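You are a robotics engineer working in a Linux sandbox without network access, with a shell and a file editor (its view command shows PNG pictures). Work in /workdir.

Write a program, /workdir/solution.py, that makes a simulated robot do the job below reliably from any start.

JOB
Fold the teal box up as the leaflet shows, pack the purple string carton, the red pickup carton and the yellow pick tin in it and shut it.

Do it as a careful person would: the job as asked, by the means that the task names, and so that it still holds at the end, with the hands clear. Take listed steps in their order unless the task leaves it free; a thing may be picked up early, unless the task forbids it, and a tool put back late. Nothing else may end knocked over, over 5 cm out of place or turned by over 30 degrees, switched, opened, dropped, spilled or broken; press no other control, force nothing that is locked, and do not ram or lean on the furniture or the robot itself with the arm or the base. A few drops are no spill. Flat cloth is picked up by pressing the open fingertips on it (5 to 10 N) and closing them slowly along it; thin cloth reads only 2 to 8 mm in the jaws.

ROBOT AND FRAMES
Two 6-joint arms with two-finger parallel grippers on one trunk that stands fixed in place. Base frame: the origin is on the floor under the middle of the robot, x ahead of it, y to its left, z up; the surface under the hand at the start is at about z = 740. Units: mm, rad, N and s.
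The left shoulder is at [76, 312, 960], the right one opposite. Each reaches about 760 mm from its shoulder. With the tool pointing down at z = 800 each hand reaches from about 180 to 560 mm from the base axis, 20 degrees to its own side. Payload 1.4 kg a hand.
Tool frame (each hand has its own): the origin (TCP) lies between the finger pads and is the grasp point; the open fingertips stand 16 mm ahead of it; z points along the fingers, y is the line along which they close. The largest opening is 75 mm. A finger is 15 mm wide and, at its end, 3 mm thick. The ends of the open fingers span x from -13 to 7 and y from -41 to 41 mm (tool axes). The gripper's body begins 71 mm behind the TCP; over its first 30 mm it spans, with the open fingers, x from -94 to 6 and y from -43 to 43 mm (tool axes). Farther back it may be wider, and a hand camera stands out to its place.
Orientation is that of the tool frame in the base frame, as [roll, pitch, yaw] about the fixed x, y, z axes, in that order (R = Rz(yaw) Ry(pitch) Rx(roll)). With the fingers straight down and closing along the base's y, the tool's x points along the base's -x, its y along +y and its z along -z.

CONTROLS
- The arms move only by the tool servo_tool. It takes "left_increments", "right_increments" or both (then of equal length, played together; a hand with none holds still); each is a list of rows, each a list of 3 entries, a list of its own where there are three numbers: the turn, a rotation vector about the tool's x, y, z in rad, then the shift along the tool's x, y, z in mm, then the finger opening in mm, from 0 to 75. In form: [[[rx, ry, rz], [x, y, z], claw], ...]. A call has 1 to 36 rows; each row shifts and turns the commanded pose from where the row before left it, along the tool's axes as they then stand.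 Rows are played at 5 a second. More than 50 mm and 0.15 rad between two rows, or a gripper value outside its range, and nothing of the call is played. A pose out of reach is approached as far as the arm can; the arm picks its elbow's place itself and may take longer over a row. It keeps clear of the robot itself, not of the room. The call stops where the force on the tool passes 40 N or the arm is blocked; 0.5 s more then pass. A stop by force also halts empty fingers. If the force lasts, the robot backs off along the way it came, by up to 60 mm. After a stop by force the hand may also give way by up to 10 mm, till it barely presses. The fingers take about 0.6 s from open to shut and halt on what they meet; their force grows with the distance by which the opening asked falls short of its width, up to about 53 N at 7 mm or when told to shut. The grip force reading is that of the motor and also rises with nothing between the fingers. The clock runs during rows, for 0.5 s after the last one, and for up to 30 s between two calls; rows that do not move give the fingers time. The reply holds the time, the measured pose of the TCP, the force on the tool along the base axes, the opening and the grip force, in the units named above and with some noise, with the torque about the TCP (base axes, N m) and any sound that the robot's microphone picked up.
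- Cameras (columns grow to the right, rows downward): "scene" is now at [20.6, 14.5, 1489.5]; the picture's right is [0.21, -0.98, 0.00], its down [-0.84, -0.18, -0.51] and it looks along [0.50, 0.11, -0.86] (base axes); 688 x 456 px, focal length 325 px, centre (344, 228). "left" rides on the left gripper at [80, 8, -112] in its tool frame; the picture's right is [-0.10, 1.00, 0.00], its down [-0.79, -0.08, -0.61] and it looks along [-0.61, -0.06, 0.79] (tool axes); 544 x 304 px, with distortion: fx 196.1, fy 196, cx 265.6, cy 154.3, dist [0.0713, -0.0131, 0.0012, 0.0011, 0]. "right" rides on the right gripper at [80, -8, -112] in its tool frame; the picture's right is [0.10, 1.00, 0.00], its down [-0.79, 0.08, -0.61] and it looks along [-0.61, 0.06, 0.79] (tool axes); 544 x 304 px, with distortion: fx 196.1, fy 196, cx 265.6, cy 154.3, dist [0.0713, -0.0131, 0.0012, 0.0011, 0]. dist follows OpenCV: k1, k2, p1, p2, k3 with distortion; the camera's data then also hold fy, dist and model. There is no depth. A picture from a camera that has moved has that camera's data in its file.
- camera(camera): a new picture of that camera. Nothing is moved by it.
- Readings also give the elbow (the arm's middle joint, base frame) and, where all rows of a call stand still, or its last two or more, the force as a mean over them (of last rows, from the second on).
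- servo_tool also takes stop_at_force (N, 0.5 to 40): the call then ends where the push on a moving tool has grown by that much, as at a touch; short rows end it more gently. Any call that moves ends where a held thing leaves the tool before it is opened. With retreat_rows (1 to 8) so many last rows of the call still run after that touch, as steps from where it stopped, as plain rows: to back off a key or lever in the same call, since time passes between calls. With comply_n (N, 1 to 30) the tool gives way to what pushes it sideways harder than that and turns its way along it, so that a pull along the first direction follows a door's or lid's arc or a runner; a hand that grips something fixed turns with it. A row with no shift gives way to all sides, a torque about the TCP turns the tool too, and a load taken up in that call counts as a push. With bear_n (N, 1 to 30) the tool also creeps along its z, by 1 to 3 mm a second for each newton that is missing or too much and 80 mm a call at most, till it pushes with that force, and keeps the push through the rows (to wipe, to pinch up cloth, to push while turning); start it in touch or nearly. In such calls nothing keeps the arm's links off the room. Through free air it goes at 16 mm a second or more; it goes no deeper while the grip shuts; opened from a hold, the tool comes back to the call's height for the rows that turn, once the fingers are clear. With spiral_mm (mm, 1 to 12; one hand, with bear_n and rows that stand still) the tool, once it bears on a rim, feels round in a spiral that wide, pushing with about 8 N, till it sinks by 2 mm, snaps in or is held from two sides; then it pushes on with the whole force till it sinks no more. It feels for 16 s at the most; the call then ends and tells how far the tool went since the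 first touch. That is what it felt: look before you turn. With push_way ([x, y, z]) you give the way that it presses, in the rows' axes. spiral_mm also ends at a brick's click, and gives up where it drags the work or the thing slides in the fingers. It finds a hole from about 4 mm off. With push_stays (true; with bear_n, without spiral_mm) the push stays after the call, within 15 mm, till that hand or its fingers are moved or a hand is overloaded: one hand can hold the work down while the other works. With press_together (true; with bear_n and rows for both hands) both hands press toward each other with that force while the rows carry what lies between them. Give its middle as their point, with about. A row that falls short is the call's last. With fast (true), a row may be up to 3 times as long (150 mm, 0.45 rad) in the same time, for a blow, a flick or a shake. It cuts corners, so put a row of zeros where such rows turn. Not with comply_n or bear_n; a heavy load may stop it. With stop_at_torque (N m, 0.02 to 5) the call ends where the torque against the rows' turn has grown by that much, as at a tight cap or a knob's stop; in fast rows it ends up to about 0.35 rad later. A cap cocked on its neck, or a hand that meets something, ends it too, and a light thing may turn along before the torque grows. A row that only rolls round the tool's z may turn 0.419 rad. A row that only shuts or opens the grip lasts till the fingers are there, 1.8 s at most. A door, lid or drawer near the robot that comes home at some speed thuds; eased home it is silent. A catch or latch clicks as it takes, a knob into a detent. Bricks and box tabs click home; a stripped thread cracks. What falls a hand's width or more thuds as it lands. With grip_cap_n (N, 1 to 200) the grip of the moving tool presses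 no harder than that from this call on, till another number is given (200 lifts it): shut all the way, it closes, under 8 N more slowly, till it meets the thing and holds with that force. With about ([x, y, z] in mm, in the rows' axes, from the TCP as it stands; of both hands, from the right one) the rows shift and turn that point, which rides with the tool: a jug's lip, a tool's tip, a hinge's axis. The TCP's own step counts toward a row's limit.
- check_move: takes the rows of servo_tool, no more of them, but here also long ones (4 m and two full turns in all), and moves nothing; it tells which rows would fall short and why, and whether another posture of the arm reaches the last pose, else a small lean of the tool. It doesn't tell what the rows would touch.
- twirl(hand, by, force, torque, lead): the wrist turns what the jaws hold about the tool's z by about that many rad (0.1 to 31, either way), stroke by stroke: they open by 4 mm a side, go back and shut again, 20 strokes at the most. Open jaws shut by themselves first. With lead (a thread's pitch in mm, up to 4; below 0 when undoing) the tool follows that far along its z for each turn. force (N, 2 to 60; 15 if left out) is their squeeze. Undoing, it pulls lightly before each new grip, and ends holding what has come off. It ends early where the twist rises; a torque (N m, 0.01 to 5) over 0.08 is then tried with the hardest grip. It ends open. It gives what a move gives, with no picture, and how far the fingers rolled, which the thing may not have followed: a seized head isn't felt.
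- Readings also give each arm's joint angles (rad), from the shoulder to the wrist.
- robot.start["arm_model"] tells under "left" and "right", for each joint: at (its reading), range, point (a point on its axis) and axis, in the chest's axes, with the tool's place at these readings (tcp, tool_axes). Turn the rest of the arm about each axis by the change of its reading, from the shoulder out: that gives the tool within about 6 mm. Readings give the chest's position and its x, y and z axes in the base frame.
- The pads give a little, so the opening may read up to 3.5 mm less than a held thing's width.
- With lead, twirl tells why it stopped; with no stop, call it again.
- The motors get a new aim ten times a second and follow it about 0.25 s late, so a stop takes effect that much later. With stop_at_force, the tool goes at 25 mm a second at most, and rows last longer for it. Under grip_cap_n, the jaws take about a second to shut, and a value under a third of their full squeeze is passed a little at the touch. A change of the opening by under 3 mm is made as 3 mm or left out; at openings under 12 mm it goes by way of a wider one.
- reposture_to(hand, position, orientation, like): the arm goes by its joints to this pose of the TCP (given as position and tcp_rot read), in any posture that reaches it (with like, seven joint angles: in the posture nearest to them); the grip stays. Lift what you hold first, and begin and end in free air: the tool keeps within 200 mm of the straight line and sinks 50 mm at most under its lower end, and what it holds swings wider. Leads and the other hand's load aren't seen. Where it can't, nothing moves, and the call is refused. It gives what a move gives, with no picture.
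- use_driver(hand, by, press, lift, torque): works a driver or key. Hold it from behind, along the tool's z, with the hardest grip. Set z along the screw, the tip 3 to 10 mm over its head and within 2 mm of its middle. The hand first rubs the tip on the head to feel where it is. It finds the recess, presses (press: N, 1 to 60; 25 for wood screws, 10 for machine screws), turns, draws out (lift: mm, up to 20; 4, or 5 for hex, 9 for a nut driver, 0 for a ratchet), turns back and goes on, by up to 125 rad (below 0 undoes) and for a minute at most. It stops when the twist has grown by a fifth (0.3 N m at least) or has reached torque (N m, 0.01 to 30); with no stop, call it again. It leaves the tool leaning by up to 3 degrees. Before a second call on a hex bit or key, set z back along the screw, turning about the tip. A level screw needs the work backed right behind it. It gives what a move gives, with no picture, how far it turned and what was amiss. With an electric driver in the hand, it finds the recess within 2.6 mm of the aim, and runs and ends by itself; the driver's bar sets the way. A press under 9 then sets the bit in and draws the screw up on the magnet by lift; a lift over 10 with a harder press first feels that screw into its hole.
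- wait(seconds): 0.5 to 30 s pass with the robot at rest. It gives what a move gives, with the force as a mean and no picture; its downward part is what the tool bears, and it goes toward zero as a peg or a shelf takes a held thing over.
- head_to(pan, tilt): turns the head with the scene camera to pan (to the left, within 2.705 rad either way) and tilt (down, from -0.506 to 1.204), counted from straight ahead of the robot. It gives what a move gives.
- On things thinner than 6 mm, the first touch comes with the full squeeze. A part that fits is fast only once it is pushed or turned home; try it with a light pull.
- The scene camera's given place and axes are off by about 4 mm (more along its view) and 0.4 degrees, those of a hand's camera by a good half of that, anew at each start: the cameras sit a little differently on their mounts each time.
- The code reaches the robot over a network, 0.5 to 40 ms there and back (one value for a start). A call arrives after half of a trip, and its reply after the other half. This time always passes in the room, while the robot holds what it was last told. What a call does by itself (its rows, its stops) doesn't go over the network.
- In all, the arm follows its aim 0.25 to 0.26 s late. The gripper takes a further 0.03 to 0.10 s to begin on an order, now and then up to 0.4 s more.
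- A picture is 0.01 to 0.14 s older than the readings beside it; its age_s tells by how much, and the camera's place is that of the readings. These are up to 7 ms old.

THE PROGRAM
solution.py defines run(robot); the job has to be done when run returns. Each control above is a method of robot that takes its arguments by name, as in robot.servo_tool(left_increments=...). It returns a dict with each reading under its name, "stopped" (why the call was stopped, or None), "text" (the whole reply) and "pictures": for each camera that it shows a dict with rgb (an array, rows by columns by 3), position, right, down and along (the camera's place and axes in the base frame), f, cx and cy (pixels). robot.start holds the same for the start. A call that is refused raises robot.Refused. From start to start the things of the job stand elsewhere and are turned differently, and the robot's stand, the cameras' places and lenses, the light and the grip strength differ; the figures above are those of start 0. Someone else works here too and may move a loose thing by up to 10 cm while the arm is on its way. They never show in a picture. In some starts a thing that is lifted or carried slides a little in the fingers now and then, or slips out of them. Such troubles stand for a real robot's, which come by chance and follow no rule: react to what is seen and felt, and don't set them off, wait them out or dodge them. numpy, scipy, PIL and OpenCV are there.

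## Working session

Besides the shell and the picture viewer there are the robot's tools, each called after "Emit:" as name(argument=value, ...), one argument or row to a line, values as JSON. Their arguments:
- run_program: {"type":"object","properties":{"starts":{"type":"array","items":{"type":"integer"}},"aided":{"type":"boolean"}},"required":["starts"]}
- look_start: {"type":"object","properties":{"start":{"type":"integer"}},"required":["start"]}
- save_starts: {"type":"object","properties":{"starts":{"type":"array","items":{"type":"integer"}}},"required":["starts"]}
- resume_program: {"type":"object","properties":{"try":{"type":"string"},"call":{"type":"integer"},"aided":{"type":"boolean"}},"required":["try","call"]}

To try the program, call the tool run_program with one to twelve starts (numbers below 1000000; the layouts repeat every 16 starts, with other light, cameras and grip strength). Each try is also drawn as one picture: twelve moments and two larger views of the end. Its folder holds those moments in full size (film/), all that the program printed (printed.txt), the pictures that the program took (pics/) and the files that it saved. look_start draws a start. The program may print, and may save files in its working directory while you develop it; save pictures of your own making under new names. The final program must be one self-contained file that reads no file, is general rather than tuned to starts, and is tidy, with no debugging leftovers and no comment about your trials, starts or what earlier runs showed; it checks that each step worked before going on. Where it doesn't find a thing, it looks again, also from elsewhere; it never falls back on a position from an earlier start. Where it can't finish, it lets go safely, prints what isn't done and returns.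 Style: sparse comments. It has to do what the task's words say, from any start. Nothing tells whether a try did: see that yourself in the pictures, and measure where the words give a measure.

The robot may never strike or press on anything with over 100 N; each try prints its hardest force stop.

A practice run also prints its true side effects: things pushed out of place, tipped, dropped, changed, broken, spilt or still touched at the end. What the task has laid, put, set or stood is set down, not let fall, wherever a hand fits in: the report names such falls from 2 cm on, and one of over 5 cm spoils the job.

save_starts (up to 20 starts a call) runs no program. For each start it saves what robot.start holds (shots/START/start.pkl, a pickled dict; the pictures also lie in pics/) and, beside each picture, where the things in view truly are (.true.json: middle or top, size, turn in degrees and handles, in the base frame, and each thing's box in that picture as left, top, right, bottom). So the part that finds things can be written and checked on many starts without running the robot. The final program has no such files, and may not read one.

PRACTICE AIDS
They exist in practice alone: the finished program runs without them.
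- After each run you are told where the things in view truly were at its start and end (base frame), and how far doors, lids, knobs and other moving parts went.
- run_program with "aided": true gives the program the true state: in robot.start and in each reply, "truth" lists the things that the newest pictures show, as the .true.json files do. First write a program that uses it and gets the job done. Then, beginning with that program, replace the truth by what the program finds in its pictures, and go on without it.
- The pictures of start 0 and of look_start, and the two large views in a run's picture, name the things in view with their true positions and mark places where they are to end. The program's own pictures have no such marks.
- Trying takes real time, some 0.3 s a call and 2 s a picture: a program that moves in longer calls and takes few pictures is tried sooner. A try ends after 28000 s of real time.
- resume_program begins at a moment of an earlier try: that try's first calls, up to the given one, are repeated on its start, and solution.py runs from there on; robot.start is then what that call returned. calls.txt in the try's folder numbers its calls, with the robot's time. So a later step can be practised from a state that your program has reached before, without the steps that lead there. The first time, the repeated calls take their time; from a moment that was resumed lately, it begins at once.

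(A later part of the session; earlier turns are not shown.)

```bash
cd /workdir; sed -n 470,930p src/e.py
```

```text
    def fold_ear(self, ear):
        if self.box.angles[ear] < 70:
            carry = self.hold_blank(33 if ear == 'far front ear' else 50)
            self.bend(self.arrange((392, -230, 0), partial(self.ear_options, ear), carry), 5, {ear: (-20, 85, 105)})
            require(self.box.angles[ear] >= 70, f'the {ear} is not folded in')

    # ------------------------------------------------------------ front wall

    def front_wall_options(self, box):
        for lean in (21, 29):
            hand = partial(from_front, box, lean=lean)
            yield 0.005 * (lean - 21), self.front_wall_plan(box, hand) + self.seating_plan(box, hand)

    def front_wall_plan(self, box, hand):
        left, right = self.arms
        pin = self.pin(box)

        def lower_finger(y, z, elevation, opening, inward=0, down=0):
            return left.pushing(tip(box.point(0, y, z), hand(elevation), opening, 1), box.B @ V(0, -inward, -down), 1)

        def behind(angle, r, elevation, opening, force=0, off=0):
            wall = box.but({'front wall': angle})
            pose = tip(wall.point(0, 91.5 + r, -off, 'front wall'), hand(elevation), opening, 1)
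            return left.pushing(pose, wall.frame('front wall')[1][:, 2] * force, 1)

        def astride(bend, inward, down, z, off=0):
            top = np.interp(bend, (50, 100, 180), (48, 78, 88))
            wall = box.but({'front wall': 90, 'wall top': top, 'inner wall': bend - top})
            outer = wall.point(0, 90 + z, 0, 'front wall')
            span = (outer - wall.point(0, 179.4, -off, 'inner wall')) @ box.B
            pose = tip(outer, hand(np.clip(np.degrees(np.arctan2(span[1], -span[2])), 33, 88)), np.linalg.norm(span), 1)
            return left.pushing(pose, box.B @ V(0, -inward, -down))

        def deep(z, width, down=0, opening=None):
            return altered(left.pushing(tip(box.point(-5, 90.5, z), hand(86), width, 1), V(0, 0, -down)), opening=opening)
        return [
            {right: pin[:2]}, {right: pin[2:]},
            {left: [lower_finger(165, 22, 35, 17), lower_finger(137, 8, 35, 17, 1.5)]}, {left: [lower_finger(138, 8, 35, 0, 1, 1)]},
            {left: [lower_finger(y, 3, elevation, 0, 0, 9) for y, elevation in ((141, 40), (145, 55), (145, 70), (145, 88))]},
            {left: [behind(angle, 56, 88, 0, force) for angle, force in ((3, 0), (15, 3), (30, 5), (45, 6), (62, 6))]},
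            {left: [behind(35, 56, 84, 0), behind(35, 57, 82, 30, off=8), lower_finger(160, 20, 60, OPEN)]},
            {left: [lower_finger(165, 9, 36, OPEN), lower_finger(134, 10, 33, OPEN)],
             right: [right.pushing(tip(box.point(22, -40, CARD), pin[0][1]), box.B @ V(0, 3, -15))]},
            {left: [behind(a, 44, 33, OPEN, np.interp(a, (25, 60, 88, 90), (0, 5.5, 8.5, 10))) for a in (25, 35, 45, 55, 65, 72, 80, 88, 90)]},
            {left: [astride(*a) for a in ((55, 10, 0, 45, 6), (75, 9, 4, 41), (95, 8, 8, 35), (115, 7, 10, 30),
                                          (130, 6, 10, 28), (145, 5, 10, 27), (160, 4, 9, 26))]},
            {left: [deep(22, 22, 6), deep(14, 26, 7), deep(7, 30, 7), deep(7, 30), deep(8, 22), deep(8, 14), deep(8, 9, opening=0)]},
            {left: [deep(9, 9, opening=24)], right: pin[1::-1]}]

    def seating_plan(self, box, hand):
        def pose(z, opening=0):
            return tip(box.point(-5, 88.2, z), hand(88), opening)
        return [{self.left: moves} for moves in ([pose(21, 24)], [pose(21)], [self.left.pushing(pose(13), V(0, 0, -17))],
                                                 [pose(13)], [pose(13, 30)], [on_wall(box, -10, 72, 30)])]

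    def seat_tabs(self, plan):
        """A light grip that slides down the folded wall draws the tabs into the mouths of their slots."""
        astride, shut, slide, ease, release, leave = plan
        self.go(astride)
        self.go(shut, rest=4)
        self.check_grip(self.left, 2)
        self.go(slide, rest=3, step=8, grip_cap_n=9)
        self.go(ease, step=12)
        self.go(release, rest=2, grip_cap_n=200)
        self.go(leave, rest=0)
        for arm in self.arms:
            self.park(arm)
        self.look()

    def fold_front_wall(self):
        left, right = self.arms
        plan = self.arrange((392, -230, 0), self.front_wall_options, self.hold_blank())
        reach, pin, deepen, pinch, bend, lift, release, under, raise_up, roll_over, squeeze, unpin, *seating = plan
        self.begin(reach, rest=0)
        self.go(pin, step=6)
        self.holding = None
        self.go({left: [left.pose, altered(left.pose, up=3, opening=17)] + deepen[left]}, step=10)
        self.go(pinch, rest=3)
        self.check_grip(left)
        self.expect({'front wall': (0, 90, 96)})
        self.go(bend, rest=2)
        self.wait(6)
        self.go(lift, rest=2)
        self.go(release)
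        self.go(under)
        self.go(raise_up, rest=2, step=15)
        for pose in roll_over[left] + squeeze[left]:
            self.go({left: [pose]}, rest=2, step=12)
        self.check_grip(left, 2)
        self.box = self.box.but({'wall top': 88, 'inner wall': 92, **{k: 89 for k in CREASES if 'side' in k or 'front ear' in k}})
        self.go({left: unpin[left]}, rest=2)
        self.go(unpin, rest=0)
        self.park(right)
        self.seat_tabs(seating)
        require(self.box.angles['front wall'] > 82, 'the front wall has sprung open')

    def lock_options(self, box):
        left = self.left
        for x in (-10, -40):
            for azimuth in (0, 25, -20):
                Q = box.B @ Rz(azimuth) @ Rx(-60) @ DOWN
                pose = box.point(x, 84.5, 57) - 6 * Q[:, 1], Q, 0
                yield 0.001 * abs(x) + 0.002 * abs(azimuth), [
                    {left: [altered(pose, up=30), altered(pose, up=4)]},
                    {left: [left.pushing(pose, V(0, 0, -force)) for force in (0, 4, 8, 12, 16 + 2 * self.setbacks_here)]}]

    def lock_front_wall(self):
        """Press the wall's top with the flank of a finger till the tabs click into the base."""
        left = self.left
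        if self.setbacks_here:
            self.travel(left, on_wall(self.box, -10, 72, 30))
            self.seat_tabs(self.choose((0, self.seating_plan(self.box, partial(from_front, self.box, lean=lean))) for lean in (21, 29))[1])
        reach, press = self.choose(self.lock_options(self.box))[1]
        self.begin(reach, step=10)
        self.go(press, rest=5, step=8)
        self.go({left: press[left][::-1] + reach[left][::-1]}, step=12)
        self.park(left)
        self.expect({'front wall': (30, 90, 96)})
        self.look()
        require(self.clicks >= 2 and self.box.angles['front wall'] > 80, 'the tabs have not clicked home')

    # ------------------------------------------------------------ back wall, wings and flap

    def pitch_options(self, box):
        hinge = box.point(0, -91.5)
        way = [on_wall(box.turned(hinge, rot(box.B[:, 0] * np.radians(a))), 10, 22, up=-8) for a in (10, 20, 35, 50, 65, 76, 84)]
        yield 0, [{self.right: way}, {self.right: way[-2::-1] + [on_wall(box, 10, 22)]},
                  {self.right: [on_wall(box, 10, 22, 40), on_wall(box, 10, 75, 40)]}]

    def break_back_wall(self):
        """Tip the tray back onto its back wall, since lifting the lid would bend only the lid's crease."""
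        if self.box.angles['back wall'] > 18:
            return
        pitch, lower, leave = self.arrange((440, -160, -15), self.pitch_options, self.hold_wall(self.right, 10, 21), self.right)
        self.expect({'back wall': (0, 30, 55)})
        self.go(pitch, rest=2)
        self.wait(4)
        self.go(lower)
        self.go(leave, rest=0)
        self.park(self.right)
        self.look()
        require(self.box.angles['back wall'] > 18, 'the back wall has not bent')

    def back_wall_options(self, box):
        right, start = self.right, box.angles['back wall']
        for azimuth in (62, 50, 75):
            def pose(back, lid, r, elevation, off=3):
                return poke(box.but({'back wall': back, 'lid': lid}), 'lid', -30, -r, azimuth, elevation, off)
            way = [pose(*a) for a in ((start + 5, 0, 290, 20), (48, 0, 255, 23), (62, 0, 225, 25), (75, 0, 205, 25), (90, 2, 205, 25))]
            over = [pose(*a) for a in ((90, 8, 240, 30), (90, 20, 270, 35), (90, 37, 280, 45))]
            yield 0.001 * abs(azimuth - 62), [
                {right: [pose(start, 0, 390, 20, 45), pose(start, 0, 300, 20, 35)]}, {right: way}, {right: over},
                {right: over[-2::-1] + way[:1:-1] + [pose(42, 10, 260, 22, 25), pose(42, 10, 380, 22, 45)]}]

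    def raise_back_wall(self):
        reach, lift, over, leave = self.arrange((445, -160, -15), self.back_wall_options, self.hold_wall(self.left, -25, 17))
        self.begin(reach)
        self.expect({'back wall': (20, 40, 65), 'lid': (0, 12, 35)})
        self.go(lift)
        self.wait(2)
        self.go(over)
        self.wait(6)
        self.go(leave)
        self.park(self.right)
        self.look()
        require(self.box.angles['back wall'] + self.box.angles['lid'] > 40, 'the back wall has not come up')

    def wing_options(self, wing, box):
        right, s = self.right, 1 if wing == 'far wing' else -1
        start, low = max(box.angles[wing], 8), box.angles['lid']
        for high in ((50, 36) if s > 0 else (30, 40, 20)):
            for lean in (15, 8, 0):
                def pose(angle, lid, opening=0, back=0):
                    return altered(on_panel(box.but({wing: angle, 'lid': lid}), wing, s * 129.8, -281.6, 90 + s * lean, s, opening), back=back)
                rest = max(low, 0.5 * high)
                yield 0.003 * (15 - lean), [
                    {right: [pose(start, low, 60, 45), pose(start, low, 60)]}, {right: [pose(start, low)]},
                    {right: [pose(start + (156 - start) * t, low + (high - low) * min(1, 1.5 * t)) for t in shares(10)]},
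                    {right: [pose(140, high), pose(125, high), pose(106, (high + rest) / 2), pose(90, rest), pose(90, rest, 40), pose(90, rest, 40, 45)]}]

    def fold_wing(self, wing):
        plan = self.arrange((430, -135, -55), partial(self.wing_options, wing), self.hold_wall(self.left, -25, 17))
        back = self.box.angles['back wall']
        self.bend(plan, 8, {wing: (0, 90, 110), 'back wall': (back - 12, back - 1, back + 9), 'lid': (6, 21, 36)})
        require(self.box.angles[wing] > 81, f'the {wing} springs back too far')

    def flap_options(self, box):
        right = self.right
        back, lid, start = box.angles['back wall'], box.angles['lid'], box.angles['flap'] + 5
        for lean in (30, 15):
            for x in (10, 40):
                def pose(angle, t, opening=0, off=0):
                    sink = t * (back + lid - 15) / 2
                    bent = box.but({'back wall': back - sink, 'lid': lid - sink, 'flap': angle})
                    return altered(on_panel(bent, 'flap', x, -344, 90 - lean, 1, opening), back=off)
                yield 0.001 * (30 - lean), [
                    {right: [pose(start, 0, 65, 50), pose(start, 0, 65)]}, {right: [pose(start, 0)]},
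                    {right: [pose(start + (120 - start) * t, t) for t in shares(10)]},
                    {right: [pose(96, 0.8), pose(72, 0.4), pose(70, 0.15), pose(70, 0.15, 50), pose(70, 0.15, 50, 45)]}]

    def fold_flap(self):
        plan = self.arrange((420, -140, -10), self.flap_options, self.hold_wall(self.left, -25, 17))
        self.bend(plan, 6, {'flap': (-10, 67, 90), 'back wall': (0, 8, 45), 'lid': (0, 20, 36)})
        require(self.box.angles['flap'] > 52, 'the flap springs back too far')

    # ------------------------------------------------------------ packing

    def pack_options(self, name, place, box):
        left, (length, width, _, _), slot = self.left, *ITEMS[name]
        azimuth = np.degrees(np.arctan2(place[1] - 300, place[0] - 60))
        inward, heading = -Rz(azimuth)[:, 0], box.place[2]
        source, target = V(*place[:2], TABLE + 7 + CARD * within(box, place)), box.point(*slot, CARD + 7)
        small = length < OPEN - 10
        for turn, size in ((0, width), (180, width), (90, length), (270, length))[:4 if small else 2]:
            yaw = azimuth + (place[2] + turn - azimuth + 180) % 360 - 180
            wide = min(OPEN, size + (12 if within(box, place) else 22))
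            for lean in ((30, 25) if slot[0] > 0 else (30, 25, 35, 40, 45)):
                for roll in (0, -10, 10, -20, 20):
                    def pose(p, t, opening=0):
                        return tip(p, Rz(yaw + (heading - yaw) * t) @ Rx(roll * (1 - t)) @ Ry(-lean) @ DOWN, opening)
                    top, over = source + 25 * inward * (1 - within(box, place)) + V(0, 0, 72), target + V(0, 0, 68)
                    yield 0.004 * abs(lean - 28) + 0.008 * abs(roll) + 0.05 * (size == length), [
                        {left: [pose(top - V(0, 0, 10), 0, wide), pose(source + V(0, 0, 28), 0, wide), pose(source, 0, wide)]},
                        {left: [pose(source + V(0, 0, 28), 0)] + [pose(top + (over - top) * t, t) for t in np.linspace(0, 1, 5)]},
                        {left: [pose(target + V(0, 0, 25), 1), pose(target, 1)]},
                        {left: [pose(target, 1, size + 10), pose(over, 1, size + 10)]}]

    def set_for_packing(self):
        self.park(self.right)
        self.arrange((405, -120, -20), self.slot_options, self.hold_wall(self.left, -25, 17))
        self.let_go(self.left)

    def slot_options(self, box):
        yield 0, [{self.left: [tip(box.point(*slot, z), box.B @ Ry(-30 if slot[0] > 0 else -35) @ DOWN, 60) for _, slot in ITEMS.values() for z in (10, 78)]}]

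    def find(self, name):
        """The item's place, on the table or in the box; look from elsewhere if it is not seen."""
        for pan in (None, 0.3, -0.5):
            if pan is not None:
                self.take(self.robot.head_to(pan=pan, tilt=1.05))
            place = self.seek(self.view('scene'), name, (self.near - 30, self.near + 560, -450, 550))
            if pan is not None:
                self.take(self.robot.head_to(pan=-0.1, tilt=1.05))
            if place is not None:
                return place
        raise Setback(f'the {name} is not to be seen')

    def seek(self, view, name, area):
        place = find_item(view, name, area, box=self.box)
        return find_item(view, name, area, TABLE + CARD, self.box) if place is not None and within(self.box, place) else place

    def lies_well(self, name, place):
        x, y, _ = ((item_points(name, place) - self.box.o) @ self.box.B).T
        return abs(x).max() < 95 and -88 < y.min() and y.max() < 72

    def drag_options(self, name, place):
        left, top = self.left, V(*place[:2], TABLE + ITEMS[name][0][2])
        way = V(430, 130, top[2]) - top
        way *= min(1, 100 / np.linalg.norm(way))
        for lean, spin in product((10, 30, 45, 56, 64), (90, -90)):
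            Q = Rz(np.degrees(np.arctan2(place[1] - 300, place[0] - 60))) @ Ry(-lean) @ Rz(spin) @ DOWN
            yield 0.001 * lean, [{left: [tip(top + V(0, 0, z), Q) for z in (45, 10)]},
                                 {left: [left.pushing(tip(top + way * t, Q), V(0, 0, -3.5)) for t in (0, 0, 0.5, 1)]},
                                 {left: [tip(top + way + V(0, 0, z), Q) for z in (3, 45)]}]

    def bring_in_reach(self, name):
        """Draw an item that cannot be grasped where it lies to a better place; return where it is."""
        for attempt in range(3):
            self.park(self.left)
            self.look()
            place = self.find(name)
            self.items.pop(name, None)
            hemmed_in = gap(dots(item_points(name, place)), self.box.cloud()) < 22
            if attempt == 2 or within(self.box, place) or not hemmed_in and self.room(self.choose(self.pack_options(name, place, self.box))[1]) > 0:
                return place
            reach, drag, leave = self.choose(self.drag_options(name, place))[1]
            self.begin(reach)
            self.go(drag, step=8)
            self.go(leave, rest=0)

    def pack(self, name):
        left = self.left
        place = self.bring_in_reach(name)
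        if not self.lies_well(name, place):
            self.travel(left, self.choose(self.pack_options(name, place, self.box))[1][0][left][0], rest=3)
            seen = self.seek(self.view('left'), name, around(place, 90))
            require(seen is not None and np.linalg.norm(seen[:2] - place[:2]) < 20, f'the {name} is not where it was')
            reach, carry, lower, leave = self.choose(self.pack_options(name, seen, self.box))[1]
            self.begin(reach, rest=2)
            self.go({left: [altered(left.goal, opening=0)]}, rest=4, grip_cap_n=20)
            size = leave[left][0][2] - 10
            require(size - 6 < left.width < size + 4, f'the {name} is not in the jaws')
            self.way_back = [altered(pose, opening=0) for pose in reach[left]]
            self.go(carry)
            require(left.width > size - 6, f'the {name} has slipped out')
            self.go(lower, rest=2, step=15)
            self.way_back = None
            self.go({left: leave[left][:1]}, rest=3, grip_cap_n=200)
            self.go(leave, rest=0)
            self.park(left)
            self.look()
            place = self.find(name)
        require(self.lies_well(name, place), f'the {name} does not lie well inside')
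        self.items.pop(name, None)
        self.packed[name] = place

    # ------------------------------------------------------------ shutting

    def shut_options(self, box):
        left, right = self.arms
        start, low, flap = (box.angles[k] for k in ('back wall', 'lid', 'flap'))
        # A lid that has been down before is pushed near its crease, or its wings land on the ears.
        r, force, held = (283, 0, 90) if low < 28 else (168, 4, max(start, 105 - low))
        buffer = left.pushing(poke(box, 'front wall', -25, 116, -90, 42, 0), box.B @ V(0, -0.6 * force, 0))
        for azimuth in (50, 62, 40):
            def lifting(back, lid, r, elevation, off=2, force=0):
                pose = poke(box.but({'back wall': back, 'lid': lid}), 'lid', -20, -r, azimuth, elevation, off)
                return right.pushing(pose, box.B @ V(0, 1, -0.3) * force)
            over = [lifting(90, low + (62 - low) * t, r + (243 - r) * t, 25 + 22 * t, force=force * (1 - t)) for t in np.linspace(0, 1, 5)]
            yield 0.001 * abs(azimuth - 50), [
                {right: [lifting(start, low, r + 67, 20, 20), lifting(start, low, r - 3, 20, 16)]},
                {right: [lifting(start + (held - start) * t, low, r, 20 + 5 * t) for t in np.linspace(0, 1, 7)]},
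                {left: [on_wall(box, -25, 30, 30)]},
                {left: [on_wall(box, -25, 74, 30), altered(buffer, up=50, back=45, opening=30), altered(buffer, back=25), buffer]},
                {right: over}, {left: [altered(buffer, up=30, back=60)]},
                {left: [altered(cradle(box, 60, flap, slack=8), back=45), cradle(box, 62, flap, slack=5), cradle(box, 66, flap + 5)]},
                {right: [altered(over[-1], back=50), altered(backstop(box), back=70), backstop(box)]},
                self.tucking(box, 0), {right: [backstop(box), altered(backstop(box), back=60)]}]

    def tucking(self, box, extra):
        """Bend the flap in while the lid is still high, and open the jaws once its edge is down behind the wall."""
        way = ((63, box.angles['flap'] + 3, 31, 0), (64, 90, 32, 3), (65, 110, 32, 5.5), (71, 110, 32, 5.5), (76, 108, 31, 5.5), (80, 104, 27, 5))
        poses = [(cradle(box, lid, flap, 48, r), V(0, -force * (1 + extra), (60 - lid) / 10)) for lid, flap, r, force in way]
        poses.append((on_lid(box, 8, 64), V(0, -1, -3)))
        return {self.left: [self.left.pushing(pose, box.B @ force) for pose, force in poses],
                self.right: [self.right.pushing(backstop(box), box.B @ V(0, -0.7 * force[1], 0)) for _, force in poses]}

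    def shut(self):
        if self.box.angles['back wall'] + self.box.angles['lid'] < 150:
            self.tuck_flap()
        else:
            self.travel(self.left, on_lid(self.box, 60))
            self.press_lid()
        for arm in self.arms:
            self.park(arm)
        self.expect({'back wall': (0, 89, 93), 'lid': (6, 90, 96)})
        view, place = self.look()[0], self.box.place
        require(self.box.angles['back wall'] + self.box.angles['lid'] > 175, 'the lid stands ajar')
        require(all(find_item(view, name, around(place, 110)) is None for name in ITEMS), 'the lid does not cover the items')

    def tuck_flap(self):
        self.box = self.box.but({'flap': 68})
        plan = self.arrange((425, -130, -3), self.shut_options, self.hold_wall(self.left, -25, 30))
        reach, lift, release, brace, over, away, touch, back_up, _, leave = plan
        self.begin(reach)
        self.expect({'back wall': (0, 89, 93), 'lid': (6, 90, 96)})
        self.go(lift)
        self.holding = None
        self.go(release, rest=3)
        self.go(brace)
        self.go(over, step=20)
        self.go(away, rest=0)
        self.box = self.box.but({'lid': 60})
        self.begin(touch, rest=2)
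        self.go(back_up, rest=2)
        for extra in (0, 0.2, 0.4):
            self.go(self.tucking(self.box, extra), rest=2, step=6)
            if self.press_lid():
                break
        else:
            raise Setback('the flap has not gone in')
        self.box = self.box.but({'lid': 90, 'flap': 88})
        self.go(leave, rest=0)

    def press_lid(self):
        """Press the lid home, and tell whether it went down."""
        left, home = self.left, on_lid(self.box)
        self.go({left: [left.pushing(home, V(0, 0, -force)) for force in (3, 7 + 2 * self.setbacks_here)]}, rest=5, step=5)
        down = tip_of(left.pose, -1)[2] < TABLE + 70
        self.go({left: [home, altered(home, up=50)]}, rest=0, step=15)
        return down

    # ------------------------------------------------------------ the whole job

    def steps(self):
        yield 'find the box', self.survey
        yield 'calibrate the right arm', partial(self.calibrate, self.right, 6)
        yield 'lay the blank out', self.lay_out
        yield 'calibrate the right arm', partial(self.calibrate, self.right, 3)
        yield 'calibrate the left arm', partial(self.calibrate, self.left, 8)
        yield 'take hold of the blank', self.take_hold
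        for side in ('near side', 'far side'):
            yield f'raise the {side}', partial(self.raise_side, side)
            yield f'set the {side} upright', partial(self.set_side, side)
        for ear in ('near front ear', 'far front ear', 'far back ear', 'near back ear'):
            yield f'fold the {ear} in', partial(self.fold_ear, ear)
        yield 'fold the front wall', self.fold_front_wall
        yield 'lock the front wall', self.lock_front_wall
        yield 'bend the back wall', self.break_back_wall
        yield 'raise the back wall', self.raise_back_wall
        for wing in ('far wing', 'near wing'):
            yield f'fold the {wing} in', partial(self.fold_wing, wing)
        yield 'fold the flap in', self.fold_flap
        yield 'set the box ready', self.set_for_packing
        for name in ITEMS:
            yield f'pack the {name}', partial(self.pack, name)
        yield 'shut the lid', self.shut

    def recover(self):
        """Put back what is carried, take the hands off, but for a sound hold on the box, and look afresh."""
        way_back, self.way_back = self.way_back, None
        if way_back and self.left.width > 30:
            self.go({self.left: [altered(self.left.pose, up=way_back[0][0][2] + 10 - self.left.pose[0][2], opening=0)] + way_back}, rest=2, step=20)
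        for arm in (self.right, self.left):
            if not arm.parked and (arm is self.right or not self.holding or arm.width < 0.9 or arm.astray):
                self.let_go(arm)
            if arm is self.right or not self.holding:
                self.park(arm)
        if self.box:
            if self.holding == 'inner wall':
                self.look_aloft()
                self.go({self.left: [self.hold_blank()(self.box.level(), 6)]}, rest=2, step=12)
            self.box = self.box.level()
            self.look()

    def attempt(self, step):
        """Try a step a few times; return what went wrong last, or None."""
        trouble = None
        for self.setbacks_here in range(5):
            try:
                if trouble:
                    self.recover()
                return step()
            except (Setback, self.robot.Refused) as setback:
                trouble = str(setback)
                self.setbacks += 1
        return trouble


def around(place, radius):
    return place[0] - radius, place[0] + radius, place[1] - radius, place[1] + radius


def within(box, place):
    return bool((abs((V(*place[:2], TABLE) - box.o) @ box.B)[:2] < (100, 90)).all())


def run(robot):
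    job = Job(robot)
    steps = list(job.steps())
    for k, (_, step) in enumerate(steps):
        trouble = job.attempt(step)
        if trouble:
            job.holding = None
            job.attempt(job.recover)
            print(f'Stopped, because {trouble}. Not done:', '; '.join(what for what, _ in steps[k:]))
            return
```

```bash
cd /workdir; cat src/c.py; cat src/b.py
```

```text
def plan_grid(x0, x1, y0, y1, cell, z=TABLE):
    x, y = np.meshgrid(np.arange(x0, x1, cell), np.arange(y0, y1, cell), indexing='ij')
    return np.stack([x, y, np.full(x.shape, z)], -1)


def cast(eye, X, z):
    """Where the rays from the eye through X meet the level z."""
    return eye + (X - eye) * (z - eye[2]) / (X[..., 2:] - eye[2])


def find_box(view, shape, headings):
    """Search the whole table for a box that is folded like shape."""
    cell, half = 6.0, 75
    grid = plan_grid(420 - 130 * cell, 420 + 130 * cell, -150 - 140 * cell, -150 + 140 * cell, cell)
    teal = np.nan_to_num(np.clip((sample(view.teal, view.pixels(grid)) - 0.3) / 0.1, -1, 1))
    teal = (teal * np.array([view.shows(row) for row in grid])).astype(np.float32)
    found = [], []
    for heading in headings:
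        box, shadow = shape.placed(420, -150, heading), np.zeros((2 * half + 1,) * 2, np.float32)
        for panel in PANELS:
            corners = cast(view.pose[0], np.array([box.point(*c, panel=panel) for c in SHAPES[panel]]), TABLE)
            cv2.fillConvexPoly(shadow, np.rint((corners - box.o)[:, 1::-1] / cell + half).astype(int), 1)
        score = cv2.matchTemplate(teal, shadow - 0.3 * cv2.dilate(shadow, np.ones((9, 9))), cv2.TM_CCORR)
        for peaks in found:
            i, j = np.unravel_index(score.argmax(), score.shape)
            peaks.append((score[i, j], *grid[i + half, j + half, :2], heading))
            score[:, max(j - 40, 0):j + 40] = -1e9
    boxes = [locate([view], shape.placed(*place), spread_of(12, 3, 0.5, 3, 1)) for peaks in found for _, *place in sorted(peaks)[-3:]]
    return max(boxes, key=lambda box: merit([view], box))


def find_table(view, box):
    """The x of the table's near edge, and the near left corner of the leaflet that stands behind the box."""
    grid = plan_grid(100, 900, box.o[1] - 200, box.o[1] + 480, 2.0)[:, ::4]
    u = view.pixels(grid)
    red, blue = sample(view.rgb[..., 0], u), sample(view.rgb[..., 2], u)
    bare = np.array([view.shows(row) for row in grid]) & ~maximum_filter(sample(view.teal, u) > 0.05, (9, 1))
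    wood = bare & (blue < 0.75 * red)
    bright = np.percentile(red[wood], 70)
    top = wood & (red > 0.72 * bright)
    step = np.where(bare[4:] & bare[:-4] & top[4:], np.clip((red[4:] - red[:-4]) / bright, 0, 0.3), 0).sum(1)
    step *= uniform_filter1d(top.mean(1), 20, origin=-10)[4:] * (grid[4:, 0, 0] < box.o[0])
    k = step.argmax()
    peak = np.clip(step[max(k - 4, 0):k + 5] - 0.6 * step[k], 0, None)
    near = peak @ grid[2:-2, 0, 0][max(k - 4, 0):k + 5] / peak.sum()
    behind = minimum_filter(bare & ~wood, (25, 1), origin=(-12, 0)) & (grid[..., 0] > box.o[0] + 150) & (grid[..., 0] < near + 480)
    columns = behind.any(0) & (grid[0, :, 1] < box.o[1] + 330)
    if columns.sum() < 10:
        return near, V(near + 380, box.o[1] + 260)
    ends = grid[behind.argmax(0), 0, 0][columns]
    far = np.percentile(ends, 20)
    return near, V(far, grid[0, columns, 1][ends < far + 30].max() + 15)


# length, width, height, radius of the corners; place in the box
ITEMS = {'purple string carton': ((98, 54, 20, 0), (0, -51)),
         'red pickup carton': ((92, 46, 26, 0), (41, 26)),
         'yellow pick tin': ((60, 46, 18, 7), (-44, 24))}


def item_points(name, place, floor=TABLE):
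    length, width, height, radius = ITEMS[name][0]
    a = np.radians(np.arange(0, 360, 45) + 22.5)
    ring = np.sign(np.c_[np.cos(a), np.sin(a)]) * V(length / 2 - radius, width / 2 - radius) + 1.08 * radius * np.c_[np.cos(a), np.sin(a)]
    return np.vstack([np.c_[ring, [z] * 8] for z in (0, height)]) @ Rz(place[2]).T + V(*place[:2], floor)


def item_colour(name, rgb):
    """About 1 on the item, and 0 or less on the things round it."""
    r, g, b = np.moveaxis(rgb + 6, -1, 0)
    if 'purple' in name:
        return (np.minimum(b, 1.4 * r) - g) / np.maximum(r, b) / 0.3
    if 'red' in name:
        return np.minimum((r - g) / r - 0.2, 0.5 - 1.2 * abs(g - b) / r) / 0.35
    return np.minimum((g - b) / g - 0.35, 2.5 * (g / r - 0.6)) / 0.3 * (r > g)


def find_item(view, name, area, floor=TABLE, box=None):
    """Where the item lies within the area (x, y, heading), or None."""
    length, width, height, _ = ITEMS[name][0]
    eye, level, cell = view.pose[0], floor + height, 1.5
    grid = plan_grid(*area, cell, level)
    colour = np.nan_to_num(sample(item_colour(name, view.rgb), view.pixels(grid)))
    ways = np.array([Rz(a)[:, 0] for a in range(0, 360, 15)])
    found = [(2.5, None)]
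    for threshold in (0.25, 0.45, 0.65):
        mask = cv2.morphologyEx((colour > threshold).astype(np.uint8), cv2.MORPH_OPEN, np.ones((2, 2)), anchor=(0, 0))
        for outline in cv2.findContours(cv2.morphologyEx(mask, cv2.MORPH_CLOSE, np.ones((7, 7))), cv2.RETR_EXTERNAL, cv2.CHAIN_APPROX_SIMPLE)[0]:
            hull = cv2.convexHull(outline)
            if not 0.5 < cv2.contourArea(hull) * cell ** 2 / (length * width) < 2.2:
                continue
            X = grid[hull[:, 0, 1], hull[:, 0, 0]]
            ends = X[(X @ ways.T).argmax(0)]
            free = view.shows(ends + 3 * ways)
            if box is not None:
                free &= box.first_hit(eye, ends + 3 * ways, 0) > 1
            if free.sum() < 14:
                continue

            def misfit(x):
                return ((cast(eye, item_points(name, x, floor), level) @ ways.T).max(0) + x[3] - (ends * ways).sum(1))[free]
            for heading in (0, 45, 90, 135):
                fitted = least_squares(lambda x: np.r_[misfit(x), x[3]], V(*X.mean(0)[:2], heading, 0), loss='soft_l1', ftol=1e-3)
                found.append((abs(misfit(fitted.x)).mean() + 0.3 * abs(fitted.x[3]), fitted.x[:3]))
    return min(found, key=lambda f: f[0])[1]
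# ---------------------------------------------------------------- the box

CARD = 3.2
# On the flat blank x runs to the far side and y to the front wall.
# panel: parent, a point of its crease, the way it runs from there
CREASES = {
    'far side': ('base', (101.5, 0), (1, 0)), 'near side': ('base', (-101.5, 0), (-1, 0)),
    'far front ear': ('far side', (101.5, 88.2), (0, 1)), 'near front ear': ('near side', (-101.5, 88.2), (0, 1)),
    'far back ear': ('far side', (101.5, -88.2), (0, -1)), 'near back ear': ('near side', (-101.5, -88.2), (0, -1)),
    'front wall': ('base', (0, 91.5), (0, 1)), 'wall top': ('front wall', (0, 144.6), (0, 1)),
    'inner wall': ('wall top', (0, 151.4), (0, 1)),
    'back wall': ('base', (0, -91.5), (0, -1)), 'lid': ('back wall', (0, -144.9), (0, -1)), 'flap': ('lid', (0, -317), (0, -1)),
    'far wing': ('lid', (96.8, -230), (1, 0)), 'near wing': ('lid', (-96.8, -230), (-1, 0))}


def strip(x0, y0, x1, y1):
    return [(x0, y0), (x1, y1), (-x1, y1), (-x0, y0)]


SHAPES = {
    'base': strip(101.5, -91.5, 101.5, 91.5), 'front wall': strip(101.5, 91.5, 101.5, 144.6),
    'wall top': strip(101.5, 144.6, 99.2, 151.4), 'inner wall': strip(99.2, 151.4, 96.1, 203),
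    'back wall': strip(101.5, -144.9, 101.5, -91.5), 'lid': strip(96.8, -317, 96.8, -144.9), 'flap': strip(80.8, -362, 92.6, -317),
    'far side': [(101.5, -88.2), (155, -88.2), (155, 88.2), (101.5, 88.2)],
    'far front ear': [(104.5, 88.2), (153.1, 88.2), (153.1, 130), (143, 147.7), (104.5, 147.7)],
    'far wing': [(96.8, -310.5), (142, -293), (142, -198), (128, -173), (113, -156.2), (96.8, -149.5)]}
SHAPES['far back ear'] = [(x, -y) for x, y in SHAPES['far front ear'][::-1]]
SHAPES.update({k.replace('far', 'near'): [(-x, y) for x, y in v[::-1]] for k, v in SHAPES.items() if 'far' in k})
PANELS = ['base'] + list(CREASES)


def borders(polygon):
    corners = np.array(polygon, float)
    sides = np.roll(corners, -1, 0) - corners
    return corners, sides, sides[:, ::-1] * [1, -1] / np.linalg.norm(sides, axis=1)[:, None]


BORDERS = [borders(SHAPES[name]) for name in PANELS]


def inside(k, xy):
    corners, _, normals = BORDERS[k]
    return (xy @ normals.T < (corners * normals).sum(1)).all(-1)


def rim():
    """Points round both faces of each panel: panel, place, outward normal, face, whether the card is cut there."""
    rows = []
    for k, border in enumerate(BORDERS):
        for corner, side, normal in zip(*border):
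            n = int(np.linalg.norm(side) / 6)
            for t in (np.arange(n) + 0.5) / max(n, 1):
                p = corner + side * t
                cut = not any(inside(j, p + normal) for j in range(len(PANELS)))
                if not (p[1] > 202 and 34 < abs(p[0]) < 76):
                    rows += [(k, (*p, CARD * (1 + face) / 2), (*normal, 0), face, cut) for face in (1, -1)]
    return [np.array(column) for column in zip(*rows)]


RIM_PANEL, RIM_POINT, RIM_NORMAL, RIM_FACE, RIM_CUT = rim()


def hangs_on(panel, crease):
    return panel != 'base' and (panel == crease or hangs_on(CREASES[panel][0], crease))


HANGS = np.array([[hangs_on(panel, crease) for crease in CREASES] for panel in PANELS])


class Box:
    """The blank: the pose of its base and the angles of its creases, in degrees."""

    def __init__(self, o, B, angles=None):
        self.o, self.B = o, B
        self.angles = angles or dict.fromkeys(CREASES, 0.0)
        self.frames = {'base': (o, B)}

    def but(self, angles=(), o=None, B=None):
        return Box(self.o if o is None else o, self.B if B is None else B, {**self.angles, **dict(angles)})

    def placed(self, x, y, heading):
        return self.but(o=V(x, y, TABLE), B=Rz(heading))

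    def turned(self, point, turn):
        return self.but(o=point + turn @ (self.o - point), B=turn @ self.B)

    def level(self):
        return self.placed(*self.place)

    def slid(self, place, n=4):
        return [self.placed(*(self.place + (place - self.place) * t)) for t in shares(n)]

    @property
    def place(self):
        return V(*self.o[:2], np.degrees(np.arctan2(-self.B[0, 1], self.B[1, 1])))

    def frame(self, panel):
        """Where the flat blank's coordinates of this panel are now."""
        if panel not in self.frames:
            parent, point, way = CREASES[panel]
            o, B = self.frame(parent)
            point, Q = V(*point, CARD / 2), rot(V(way[1], -way[0], 0) * np.radians(self.angles[panel]))
            self.frames[panel] = o + B @ (point - Q @ point), B @ Q
        return self.frames[panel]

    def point(self, x, y, z=CARD / 2, panel='base'):
        o, B = self.frame(panel)
        return o + B @ V(x, y, z)

    def rim(self):
        o, B = (np.array(part)[RIM_PANEL] for part in zip(*map(self.frame, PANELS)))
        return o + np.einsum('nij,nj->ni', B, RIM_POINT), np.einsum('nij,nj->ni', B, RIM_NORMAL), B[:, :, 2] * RIM_FACE[:, None]

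    def cloud(self):
        middles = [self.point(x, y + y0, panel=panel) for panel, y0 in (('base', 0), ('lid', -231))
                   for x in (-66, -22, 22, 66) for y in (-60, -20, 20, 60)]
        return dots(np.vstack([self.rim()[0][::6], middles]))

    def first_hit(self, eye, X, skip):
        """How far along each ray from the eye to X the first panel lies, as a share of the way."""
        first = np.full(len(X), np.inf)
        for k, panel in enumerate(PANELS):
            o, B = self.frame(panel)
            start, way = (eye - o) @ B, (X - eye) @ B
            t = (CARD / 2 - start[2]) / (way[:, 2] + 1e-9)
            hit = (t > 0) & (skip != k) & inside(k, start[:2] + t[:, None] * way[:, :2])
            first[hit] = np.minimum(first, t)[hit]
        return first

    def moved(self, x):
        return Box(self.o + x[:3], rot(np.radians(x[3:6])) @ self.B, {k: a + d for (k, a), d in zip(self.angles.items(), x[6:])})

    def motions(self, X, panels):
        """How points of these panels move with each of the numbers that moved takes."""
        pivots, axes = [self.o] * 3, list(np.eye(3))
        for parent, point, way in CREASES.values():
            pivots.append(self.point(*point, panel=parent))
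            axes.append(self.frame(parent)[1] @ V(way[1], -way[0], 0))
        turns = np.radians(np.cross(np.array(axes), X[:, None] - np.array(pivots)))
        turns[:, 3:] *= HANGS[panels][:, :, None]
        return np.concatenate([np.broadcast_to(np.eye(3), (len(X), 3, 3)), turns], 1)


# ---------------------------------------------------------------- seeing

def camera_pose(picture):
    u, _, vt = np.linalg.svd(np.array([picture['right'], picture['down'], picture['along']], float).T)
    return V(*picture['position']), u @ vt


def project(picture, pose, X):
    Y = (X - pose[0]) @ pose[1]
    z = np.maximum(Y[..., 2], 1e-3)
    x, y = Y[..., 0] / z, Y[..., 1] / z
    if 'dist' in picture:
        k1, k2, p1, p2, k3 = picture['dist']
        r2 = np.minimum(x * x + y * y, 3.5)
        g = 1 + r2 * (k1 + r2 * (k2 + r2 * k3))
        x, y = x * g + 2 * p1 * x * y + p2 * (r2 + 2 * x * x), y * g + p1 * (r2 + 2 * y * y) + 2 * p2 * x * y
    return np.stack([picture['f'] * x + picture['cx'], picture.get('fy', picture['f']) * y + picture['cy']], -1) - 0.5


def sample(image, u):
    return map_coordinates(image, [u[..., 1], u[..., 0]], order=1, cval=np.nan)


class View:
    """A picture, the true pose of its camera, and balls round the arms that hide things in it."""

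    def __init__(self, picture, pose, balls):
        self.picture, self.pose = picture, pose
        self.rgb = picture['rgb'].astype(np.float32)
        r, g, b = np.moveaxis(cv2.GaussianBlur(self.rgb, (0, 0), 0.5), -1, 0)
        self.teal = (np.minimum(g, 1.15 * b) - r) / (np.maximum(r, g) + 20)
        self.warmth = r - 0.5 * g
        self.balls = balls[np.linalg.norm(balls[:, :3] - pose[0], axis=1) > balls[:, 3] + 5]

    def pixels(self, X):
        return project(self.picture, self.pose, X)

    def shows(self, X):
        u, way, to = self.pixels(X), X - self.pose[0], self.balls[:, :3] - self.pose[0]
        length = np.linalg.norm(way, axis=-1)[..., None]
        along = way @ to.T / length
        hidden = ((to * to).sum(1) - along ** 2 < self.balls[:, 3] ** 2) & (along > 0) & (along < length + self.balls[:, 3])
        return ~hidden.any(-1) & (u > 3).all(-1) & (u < V(*self.teal.shape[::-1]) - 4).all(-1)

    def edges(self, box, inner=True):
        """The rim points at which the teal should be seen to end: index, place, pixel, normal, expected strength."""
        X, out, face = box.rim()
        eye = self.pose[0]
        way = X - eye
        far = np.linalg.norm(way, axis=1)
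        way /= far[:, None]
        k = np.flatnonzero(((face * way).sum(1) < -0.1) & self.shows(X))
        X, out, face, way, scale = X[k], out[k], face[k], way[k], far[k] / self.picture['f']
        aside = np.cross(np.cross(out, face), way)
        aside *= (np.sign((aside * out).sum(1)) / (np.linalg.norm(aside, axis=1) + 1e-9))[:, None]
        hit = box.first_hit(eye, np.vstack([X - out, X + aside * (2 * scale + 2)[:, None]]), np.tile(RIM_PANEL[k], 2))
        before, beside = hit[:len(k)], hit[len(k):]
        cut = RIM_CUT[k] * np.clip(-(out * way).sum(1) * CARD / scale, 0, 1)
        strength = np.where(np.isinf(beside), 1, 0.6 * cut * inner) * (before > 1)
        u = self.pixels(X)
        d = self.pixels(X + np.cross(out, face)) - u
        n = d[:, ::-1] * [1, -1] / (np.linalg.norm(d, axis=1)[:, None] + 1e-9)
        n *= np.sign(((self.pixels(X + aside) - u) * n).sum(1))[:, None]
        keep = strength > 0.25
        return k[keep], X[keep], u[keep], n[keep], strength[keep]

    def search(self, u, n, radius):
        """How far along each normal the teal ends, and how clearly."""
        s = np.arange(-radius - 2, radius + 2.1, 0.5)
        line = u[:, None] + s[:, None] * n[:, None]
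        teal, warmth = np.clip(sample(self.teal, line), 0, 0.45) / 0.45, sample(self.warmth, line)
        drop = np.nan_to_num((np.maximum(teal[:, :-8], teal[:, 2:-6]) - np.minimum(teal[:, 5:-3], teal[:, 7:-1])))
        rise = np.nan_to_num(warmth[:, 5:-3] - warmth[:, 3:-5])
        rows, s = np.arange(len(u)), s[4:-4]
        k = (drop * np.sqrt(np.clip(rise, 0, None)) * np.exp(-(s / radius) ** 2)).argmax(1)
        k = np.clip(k, 1, len(s) - 2)
        a, b, c = rise[rows, k - 1], rise[rows, k], rise[rows, k + 1]
        return s[k] + 0.5 * np.clip(0.5 * (a - c) / np.minimum(a - 2 * b + c, -1e-6), -1, 1), drop[rows, k] * (b > 2)

    def support(self, box, panels=PANELS):
        """The weight of edges that are seen where they should be, and of all that should be seen."""
        k, X, u, n, strength = self.edges(box)
        offset, drop = self.search(u, n, 2.5)
        slack = 0.9 + 1.5 * self.picture['f'] / np.linalg.norm(X - self.pose[0], axis=1)
        strength = strength * np.isin(RIM_PANEL[k], [PANELS.index(p) for p in panels])
        return V(strength @ (np.clip(drop / (0.5 * strength + 1e-9), 0, 1) * np.exp(-(offset / slack) ** 2)), strength.sum())


def merit(views, box, panels=PANELS):
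    seen, due = sum(view.support(box, panels) for view in views)
    return seen - 0.4 * due


def fit(views, guess, spread, radii=(10, 7, 5, 3, 3, 2), x=None):
    """Fit the box to the edges in the views. spread: how far each of its numbers may be from the guess."""
    x = np.zeros(len(spread)) if x is None else x
    for radius in radii:
        box, parts = guess.moved(x * spread), []
        for view in views:
            k, X, u, n, strength = view.edges(box, radius < 6)
            offset, drop = view.search(u, n, radius)
            pull = np.stack([((view.pixels(X + e) - u) * n).sum(1) for e in np.eye(3)], 1)
            noise = np.sqrt(0.5 + (pull ** 2).sum(1))
            J = np.einsum('nji,ni->nj', box.motions(X, RIM_PANEL[k]), pull) * spread
            parts.append((J / noise[:, None], offset / noise, strength * (drop > 0.3 * strength)))
        J, e, weight = map(np.concatenate, zip(*parts))
        dx = np.zeros(len(x))
        for _ in range(4):
            w = weight / (1 + ((e - J @ dx) / (0.3 * radius)) ** 2) / (1 + (0.5 * radius) ** 2)
            information = (J.T * w) @ J
            dx = np.linalg.solve(information + np.eye(len(x)), (J.T * w) @ e - x)
        x = x + dx
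    return guess.moved(x * spread), x, information


def trust(views, box, panels=PANELS):
    seen, due = sum(view.support(box, panels) for view in views)
    return seen / (due + 5)


def locate(views, guess, spread, doubts=(), faith=0):
    """The best of several fits. doubts: the range to try for a crease; faith: the merit it takes to leave the guess far."""
    def cost(angles):
        return sum(0.03 * abs(a - guess.angles[k]) + faith * (abs(a - guess.angles[k]) > 18) for k, a in angles.items())

    def worth(fitted):
        return merit(views, fitted[0]) - 0.5 * fitted[1] @ fitted[1]
    starts = np.random.default_rng(0).normal(size=(6, len(spread))) * (np.arange(len(spread)) < 6)
    box = max((fit(views, guess, spread, x=x) for x in [None, *starts]), key=worth)[0]
    singles, linked = [(k,) for k in doubts], [('back wall', 'lid')] * ('back wall' in doubts and 'lid' in doubts)
    for groups in (linked + singles, singles) if doubts else ():
        for group in groups:
            trials = [dict(zip(group, angles)) for angles in product(*(np.arange(doubts[k][0], doubts[k][1] + 1, 3.0 * len(group)) for k in group))]
            box = box.but(max(trials, key=lambda t: merit(views, box.but(t)) - cost(t)))
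        box = fit(views, guess.but({k: box.angles[k] for k in doubts}, box.o, box.B), spread, (4, 3, 2))[0]
    return box


def spread_of(shift, rise, tilt, turn, bend):
    return np.r_[shift, shift, rise, tilt, tilt, turn, [bend] * len(CREASES)]


def corrected(pose, seen, box):
    """Where a camera truly is that, from this pose, takes the box for seen."""
    Q = box.B @ seen.B.T
    return box.o + Q @ (pose[0] - seen.o), Q @ pose[1]


def sight(view, box):
    """The true pose of a hand's camera, from its view of the flat blank, and a weight matrix for it."""
    spread = spread_of(30, 15, 4, 4, 0)
    starts = np.random.default_rng(0).normal(size=(5, len(spread))) * 0.6
    seen, _, information = max((fit([view], box, spread, (30, 20, 12, 7, 4, 3, 2, 2), x) for x in [None, *starts]), key=lambda f: merit([view], f[0]))
    if trust([view], seen) < 0.7:
        return None
    lever = np.eye(6)
    lever[:3, 3:] = np.radians(np.cross(np.eye(3), view.pose[0] - box.o)).T
    lever *= spread[:6]
    scatter = lever @ np.linalg.inv(4 * information[:6, :6] + np.eye(6)) @ lever.T + np.diag([0.1] * 3 + [0.008] * 3)
    return corrected(view.pose, seen, box), np.linalg.cholesky(np.linalg.inv(scatter)).T
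```

```bash
cd /workdir; cat dev/tail.py; ls runs | tail -30 | tr '\n' ' '; grep -l "slipped" runs/*/log.txt | tr '\n' ' '; cat /tmp/items_log.py
```

```text
# ======== development harness
import pickle, time, traceback
np.set_printoptions(suppress=True, precision=1, linewidth=250)
LOG = None
def log(*a):
    print(*a, file=LOG); LOG.flush()
NAMES = {'far side': 'left side', 'near side': 'right side', 'far front ear': 'left front ear', 'near front ear': 'right front ear', 'far back ear': 'left back ear', 'near back ear': 'right back ear', 'flap': 'lid flap', 'far wing': 'left lid wing', 'near wing': 'right lid wing'}
SHORT = dict(zip(CREASES, 'fs ns ffe nfe fbe nbe fw wt iw bw lid flap fwg nwg'.split()))
def brief(angles): return ' '.join('%s=%.0f' % (SHORT[k], a) for k, a in angles.items() if abs(a) > 1.5)
class Dev(Job):
    def __init__(self, robot):
        super().__init__(robot); self.truth = {}; self.shots = []; self.states = {}; self.clock = robot.start['clock']; self.calls = 0; self.see(robot.start)
    def see(self, r):
        for t in r.get('truth') or []: self.truth[t['name']] = t
    def true_state(self):
        t = self.truth.get('teal box')
        return 'T[%s %.0f tilt %s] ' % (V(*t['centre']), t['yaw'] % 360 - 180, t['tilt']) + brief({k: self.truth.get('teal box ' + NAMES.get(k, k), {}).get('now', 0) for k in CREASES}) if t else ''
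    def take(self, r):
        self.clock = r['clock']; self.see(r); self.calls += 1
        extra = [l for l in r['text'].split('\n') if l and not l.startswith(('left_', 'right_', 'chest', 'head', 'clock', 'left joints', 'right joints', 'stops so far'))]
        if extra: log('      !', [e[:60] if 'left the tool' in e else e[:220] for e in extra])
        self.forces = {a.name: V(*r[a.name + '_contact_force']) for a in self.arms}
        return super().take(r)
    def go(self, move, *a, **k):
        try: super().go(move, *a, **k)
        finally:
            who = [f.name for f in traceback.extract_stack()][-2]
            if self.box and who != 'travel' and hasattr(self, 'forces'):
                for arm in move: log('    %.0f %s %s' % (self.clock, who, arm.name[0]), (tip_of(arm.pose) - self.box.o) @ self.box.B, 'err', (arm.read[0] - arm.aim[0]) @ self.box.B, 'F', self.forces[arm.name] @ self.box.B, 'w', arm.width)
        if PEEK and who in PEEK: self.view('scene'); log('        ', self.true_state())
    def view(self, camera):
        robot = self.robot; outer = self
        class Spy:
            def camera(self, camera):
                r = robot.camera(camera=camera); outer.see(r); outer.last_truth = r.get('truth'); outer.calls += 1; return r
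        self.robot = Spy()
        try: v = super().view(camera)
        finally: self.robot = robot
        self.shots.append(dict(cam=camera, pic={**v.picture, 'rgb': cv2.imencode('.png', v.picture['rgb'])[1]}, pose=v.pose, balls=v.balls, truth=dict(self.truth), fresh=[t['name'] for t in self.last_truth or []], box=self.box and (self.box.o, self.box.B, self.box.angles), doubts=dict(self.doubts), clock=self.clock))
        return v
    def look(self, *a, **k):
        d = list(self.doubts)
        try: views = super().look(*a, **k)
        except Setback: log('  look FAILED #%d' % (len(self.shots) - 1), self.true_state()); raise
        log('  look #%d %.0fs trust %.2f' % (len(self.shots) - len(views), self.clock, trust(views, self.box)), self.box.place, 'roll %.0f' % roll_of(self.box), brief({k: self.box.angles[k] for k in d}), '|', self.true_state())
        return views
    def spot(self, home, options, arm, carry):
        t = time.process_time(); p = super().spot(home, options, arm, carry); log('  spot', home, '->', p, '%.1fs' % (time.process_time() - t)); return p
    def choose(self, options, held=(), floor=-9.):
        w, p = super().choose(options, held, floor)
        who = [f.name for f in traceback.extract_stack()][-2]
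        if who not in ('spot', 'worth', 'let_go', 'hold_room') and p: log('  choose', who, 'worth %.2f room %.2f' % (w, self.room(p, held)))
        return w, p
    def plan_nudge(self, goal):
        way, p = super().plan_nudge(goal); log('  nudge', self.box.place, '->', way[-1].place, 'goal', goal.place); return way, p
    def recover(self):
        log('  RECOVER'); super().recover()
    KEEP = 'skew box doubts items packed near end leaflet scene_error clicks holding setbacks truth calls'.split()
    def state(self): return pickle.dumps(({k: getattr(self, k) if k != 'box' else self.box and (self.box.o, self.box.B, self.box.angles) for k in self.KEEP}, [a.__dict__ for a in self.arms]))
    def restore(self, s):
        d, arms = pickle.loads(s); self.__dict__.update(d); self.box = self.box and Box(*self.box)
        if 'far' in d: self.leaflet = V(d['far'], 150); self.end = -480
        for a, e in zip(self.arms, arms): a.__dict__.update(e)
    def attempt(self, step):
        def logged():
            try: return step()
            except Exception as e:
                log('  SETBACK', repr(e), [f.name for f in traceback.extract_tb(e.__traceback__)][1:], self.true_state()); raise
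        return super().attempt(logged)

def run(robot):
    global LOG
    LOG = open('log.txt', 'w')
    if robot.start['clock'] > 0: robot.start['pictures'] = {**pickle.load(open('/workdir/shots/0/start.pkl', 'rb'))['pictures'], **robot.start['pictures']}
    job = Dev(robot); steps = list(job.steps()); first = 0
    if robot.start['clock'] > 0:
        import glob
        key = np.r_[robot.start['left_position'], robot.start['right_position'], robot.start['clock']]
        S = [e for f in sorted(glob.glob('/workdir/runs/*/steps.pkl')) for e in pickle.load(open(f, 'rb')).values()]
        e = min(S[::-1], key=lambda e: np.linalg.norm(e[0] - key)); log('resume', np.linalg.norm(e[0] - key)); first = e[1]; job.restore(e[2])
    t0 = time.time()
    try:
        for k, (what, step) in list(enumerate(steps))[first:LAST]:
            job.states[k] = (np.r_[job.left.read[0], job.right.read[0], job.clock], k, job.state()); pickle.dump(job.states, open('steps.pkl', 'wb'))
            log('STEP %d %s | call %d clock %.1f real %.0f' % (k, what, job.calls, job.clock, time.time() - t0))
            trouble = job.attempt(step)
            if k == 0: log('  table %.0f' % job.near, job.leaflet, job.box and job.box.place, {n[:3]: p for n, p in job.items.items()}, job.true_state())
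            if trouble: log('GAVE UP', trouble); print('gave up at', what, trouble); break
        else:
            k += 1; job.states[k] = (np.r_[job.left.read[0], job.right.read[0], job.clock], k, job.state()); pickle.dump(job.states, open('steps.pkl', 'wb'))
            log('END %d | call %d clock %.1f' % (k, job.calls, job.clock), job.true_state())
    except Exception: log(traceback.format_exc()); print('crash')
    finally: pickle.dump(job.shots, open('shots.pkl', 'wb'))
077_start4 077_start5 077_start6 077_start8 077_start9 078_start1 079_start1 079_start10 079_start12 079_start13 079_start14 079_start2 079_start3 079_start4 079_start5 079_start6 079_start7 079_start8 080_start0 080_start12 080_start13 080_start15 080_start2 080_start25 080_start27 080_start3 080_start4 080_start5 080_start6 080_start8 runs/076_start8/log.txt runs/079_start7/log.txt runs/080_start25/log.txt runs/080_start3/log.txt runs/080_start5/log.txt import sys,pickle,numpy as np
for run in sys.argv[1:]:
    shots=pickle.load(open(f'/workdir/runs/{run}/shots.pkl','rb')); last={}
    print('==',run)
    for i,s in enumerate(shots):
        for n,t in s['truth'].items():
            if n.split()[0] in('red','purple','yellow'):
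                key=(*np.round(np.array(t['centre'])/3),round(t['yaw']/4),round(t['tilt']/4))
                if n in last and max(abs(np.array(key)-last[n]))>1: print('  #%d %.0fs %s'%(i,s['clock'],s['cam']),n[:3],t['centre'],t['yaw'],'tilt',t['tilt'])
                if n not in last or max(abs(np.array(key)-last[n]))>1: last[n]=np.array(key)
```

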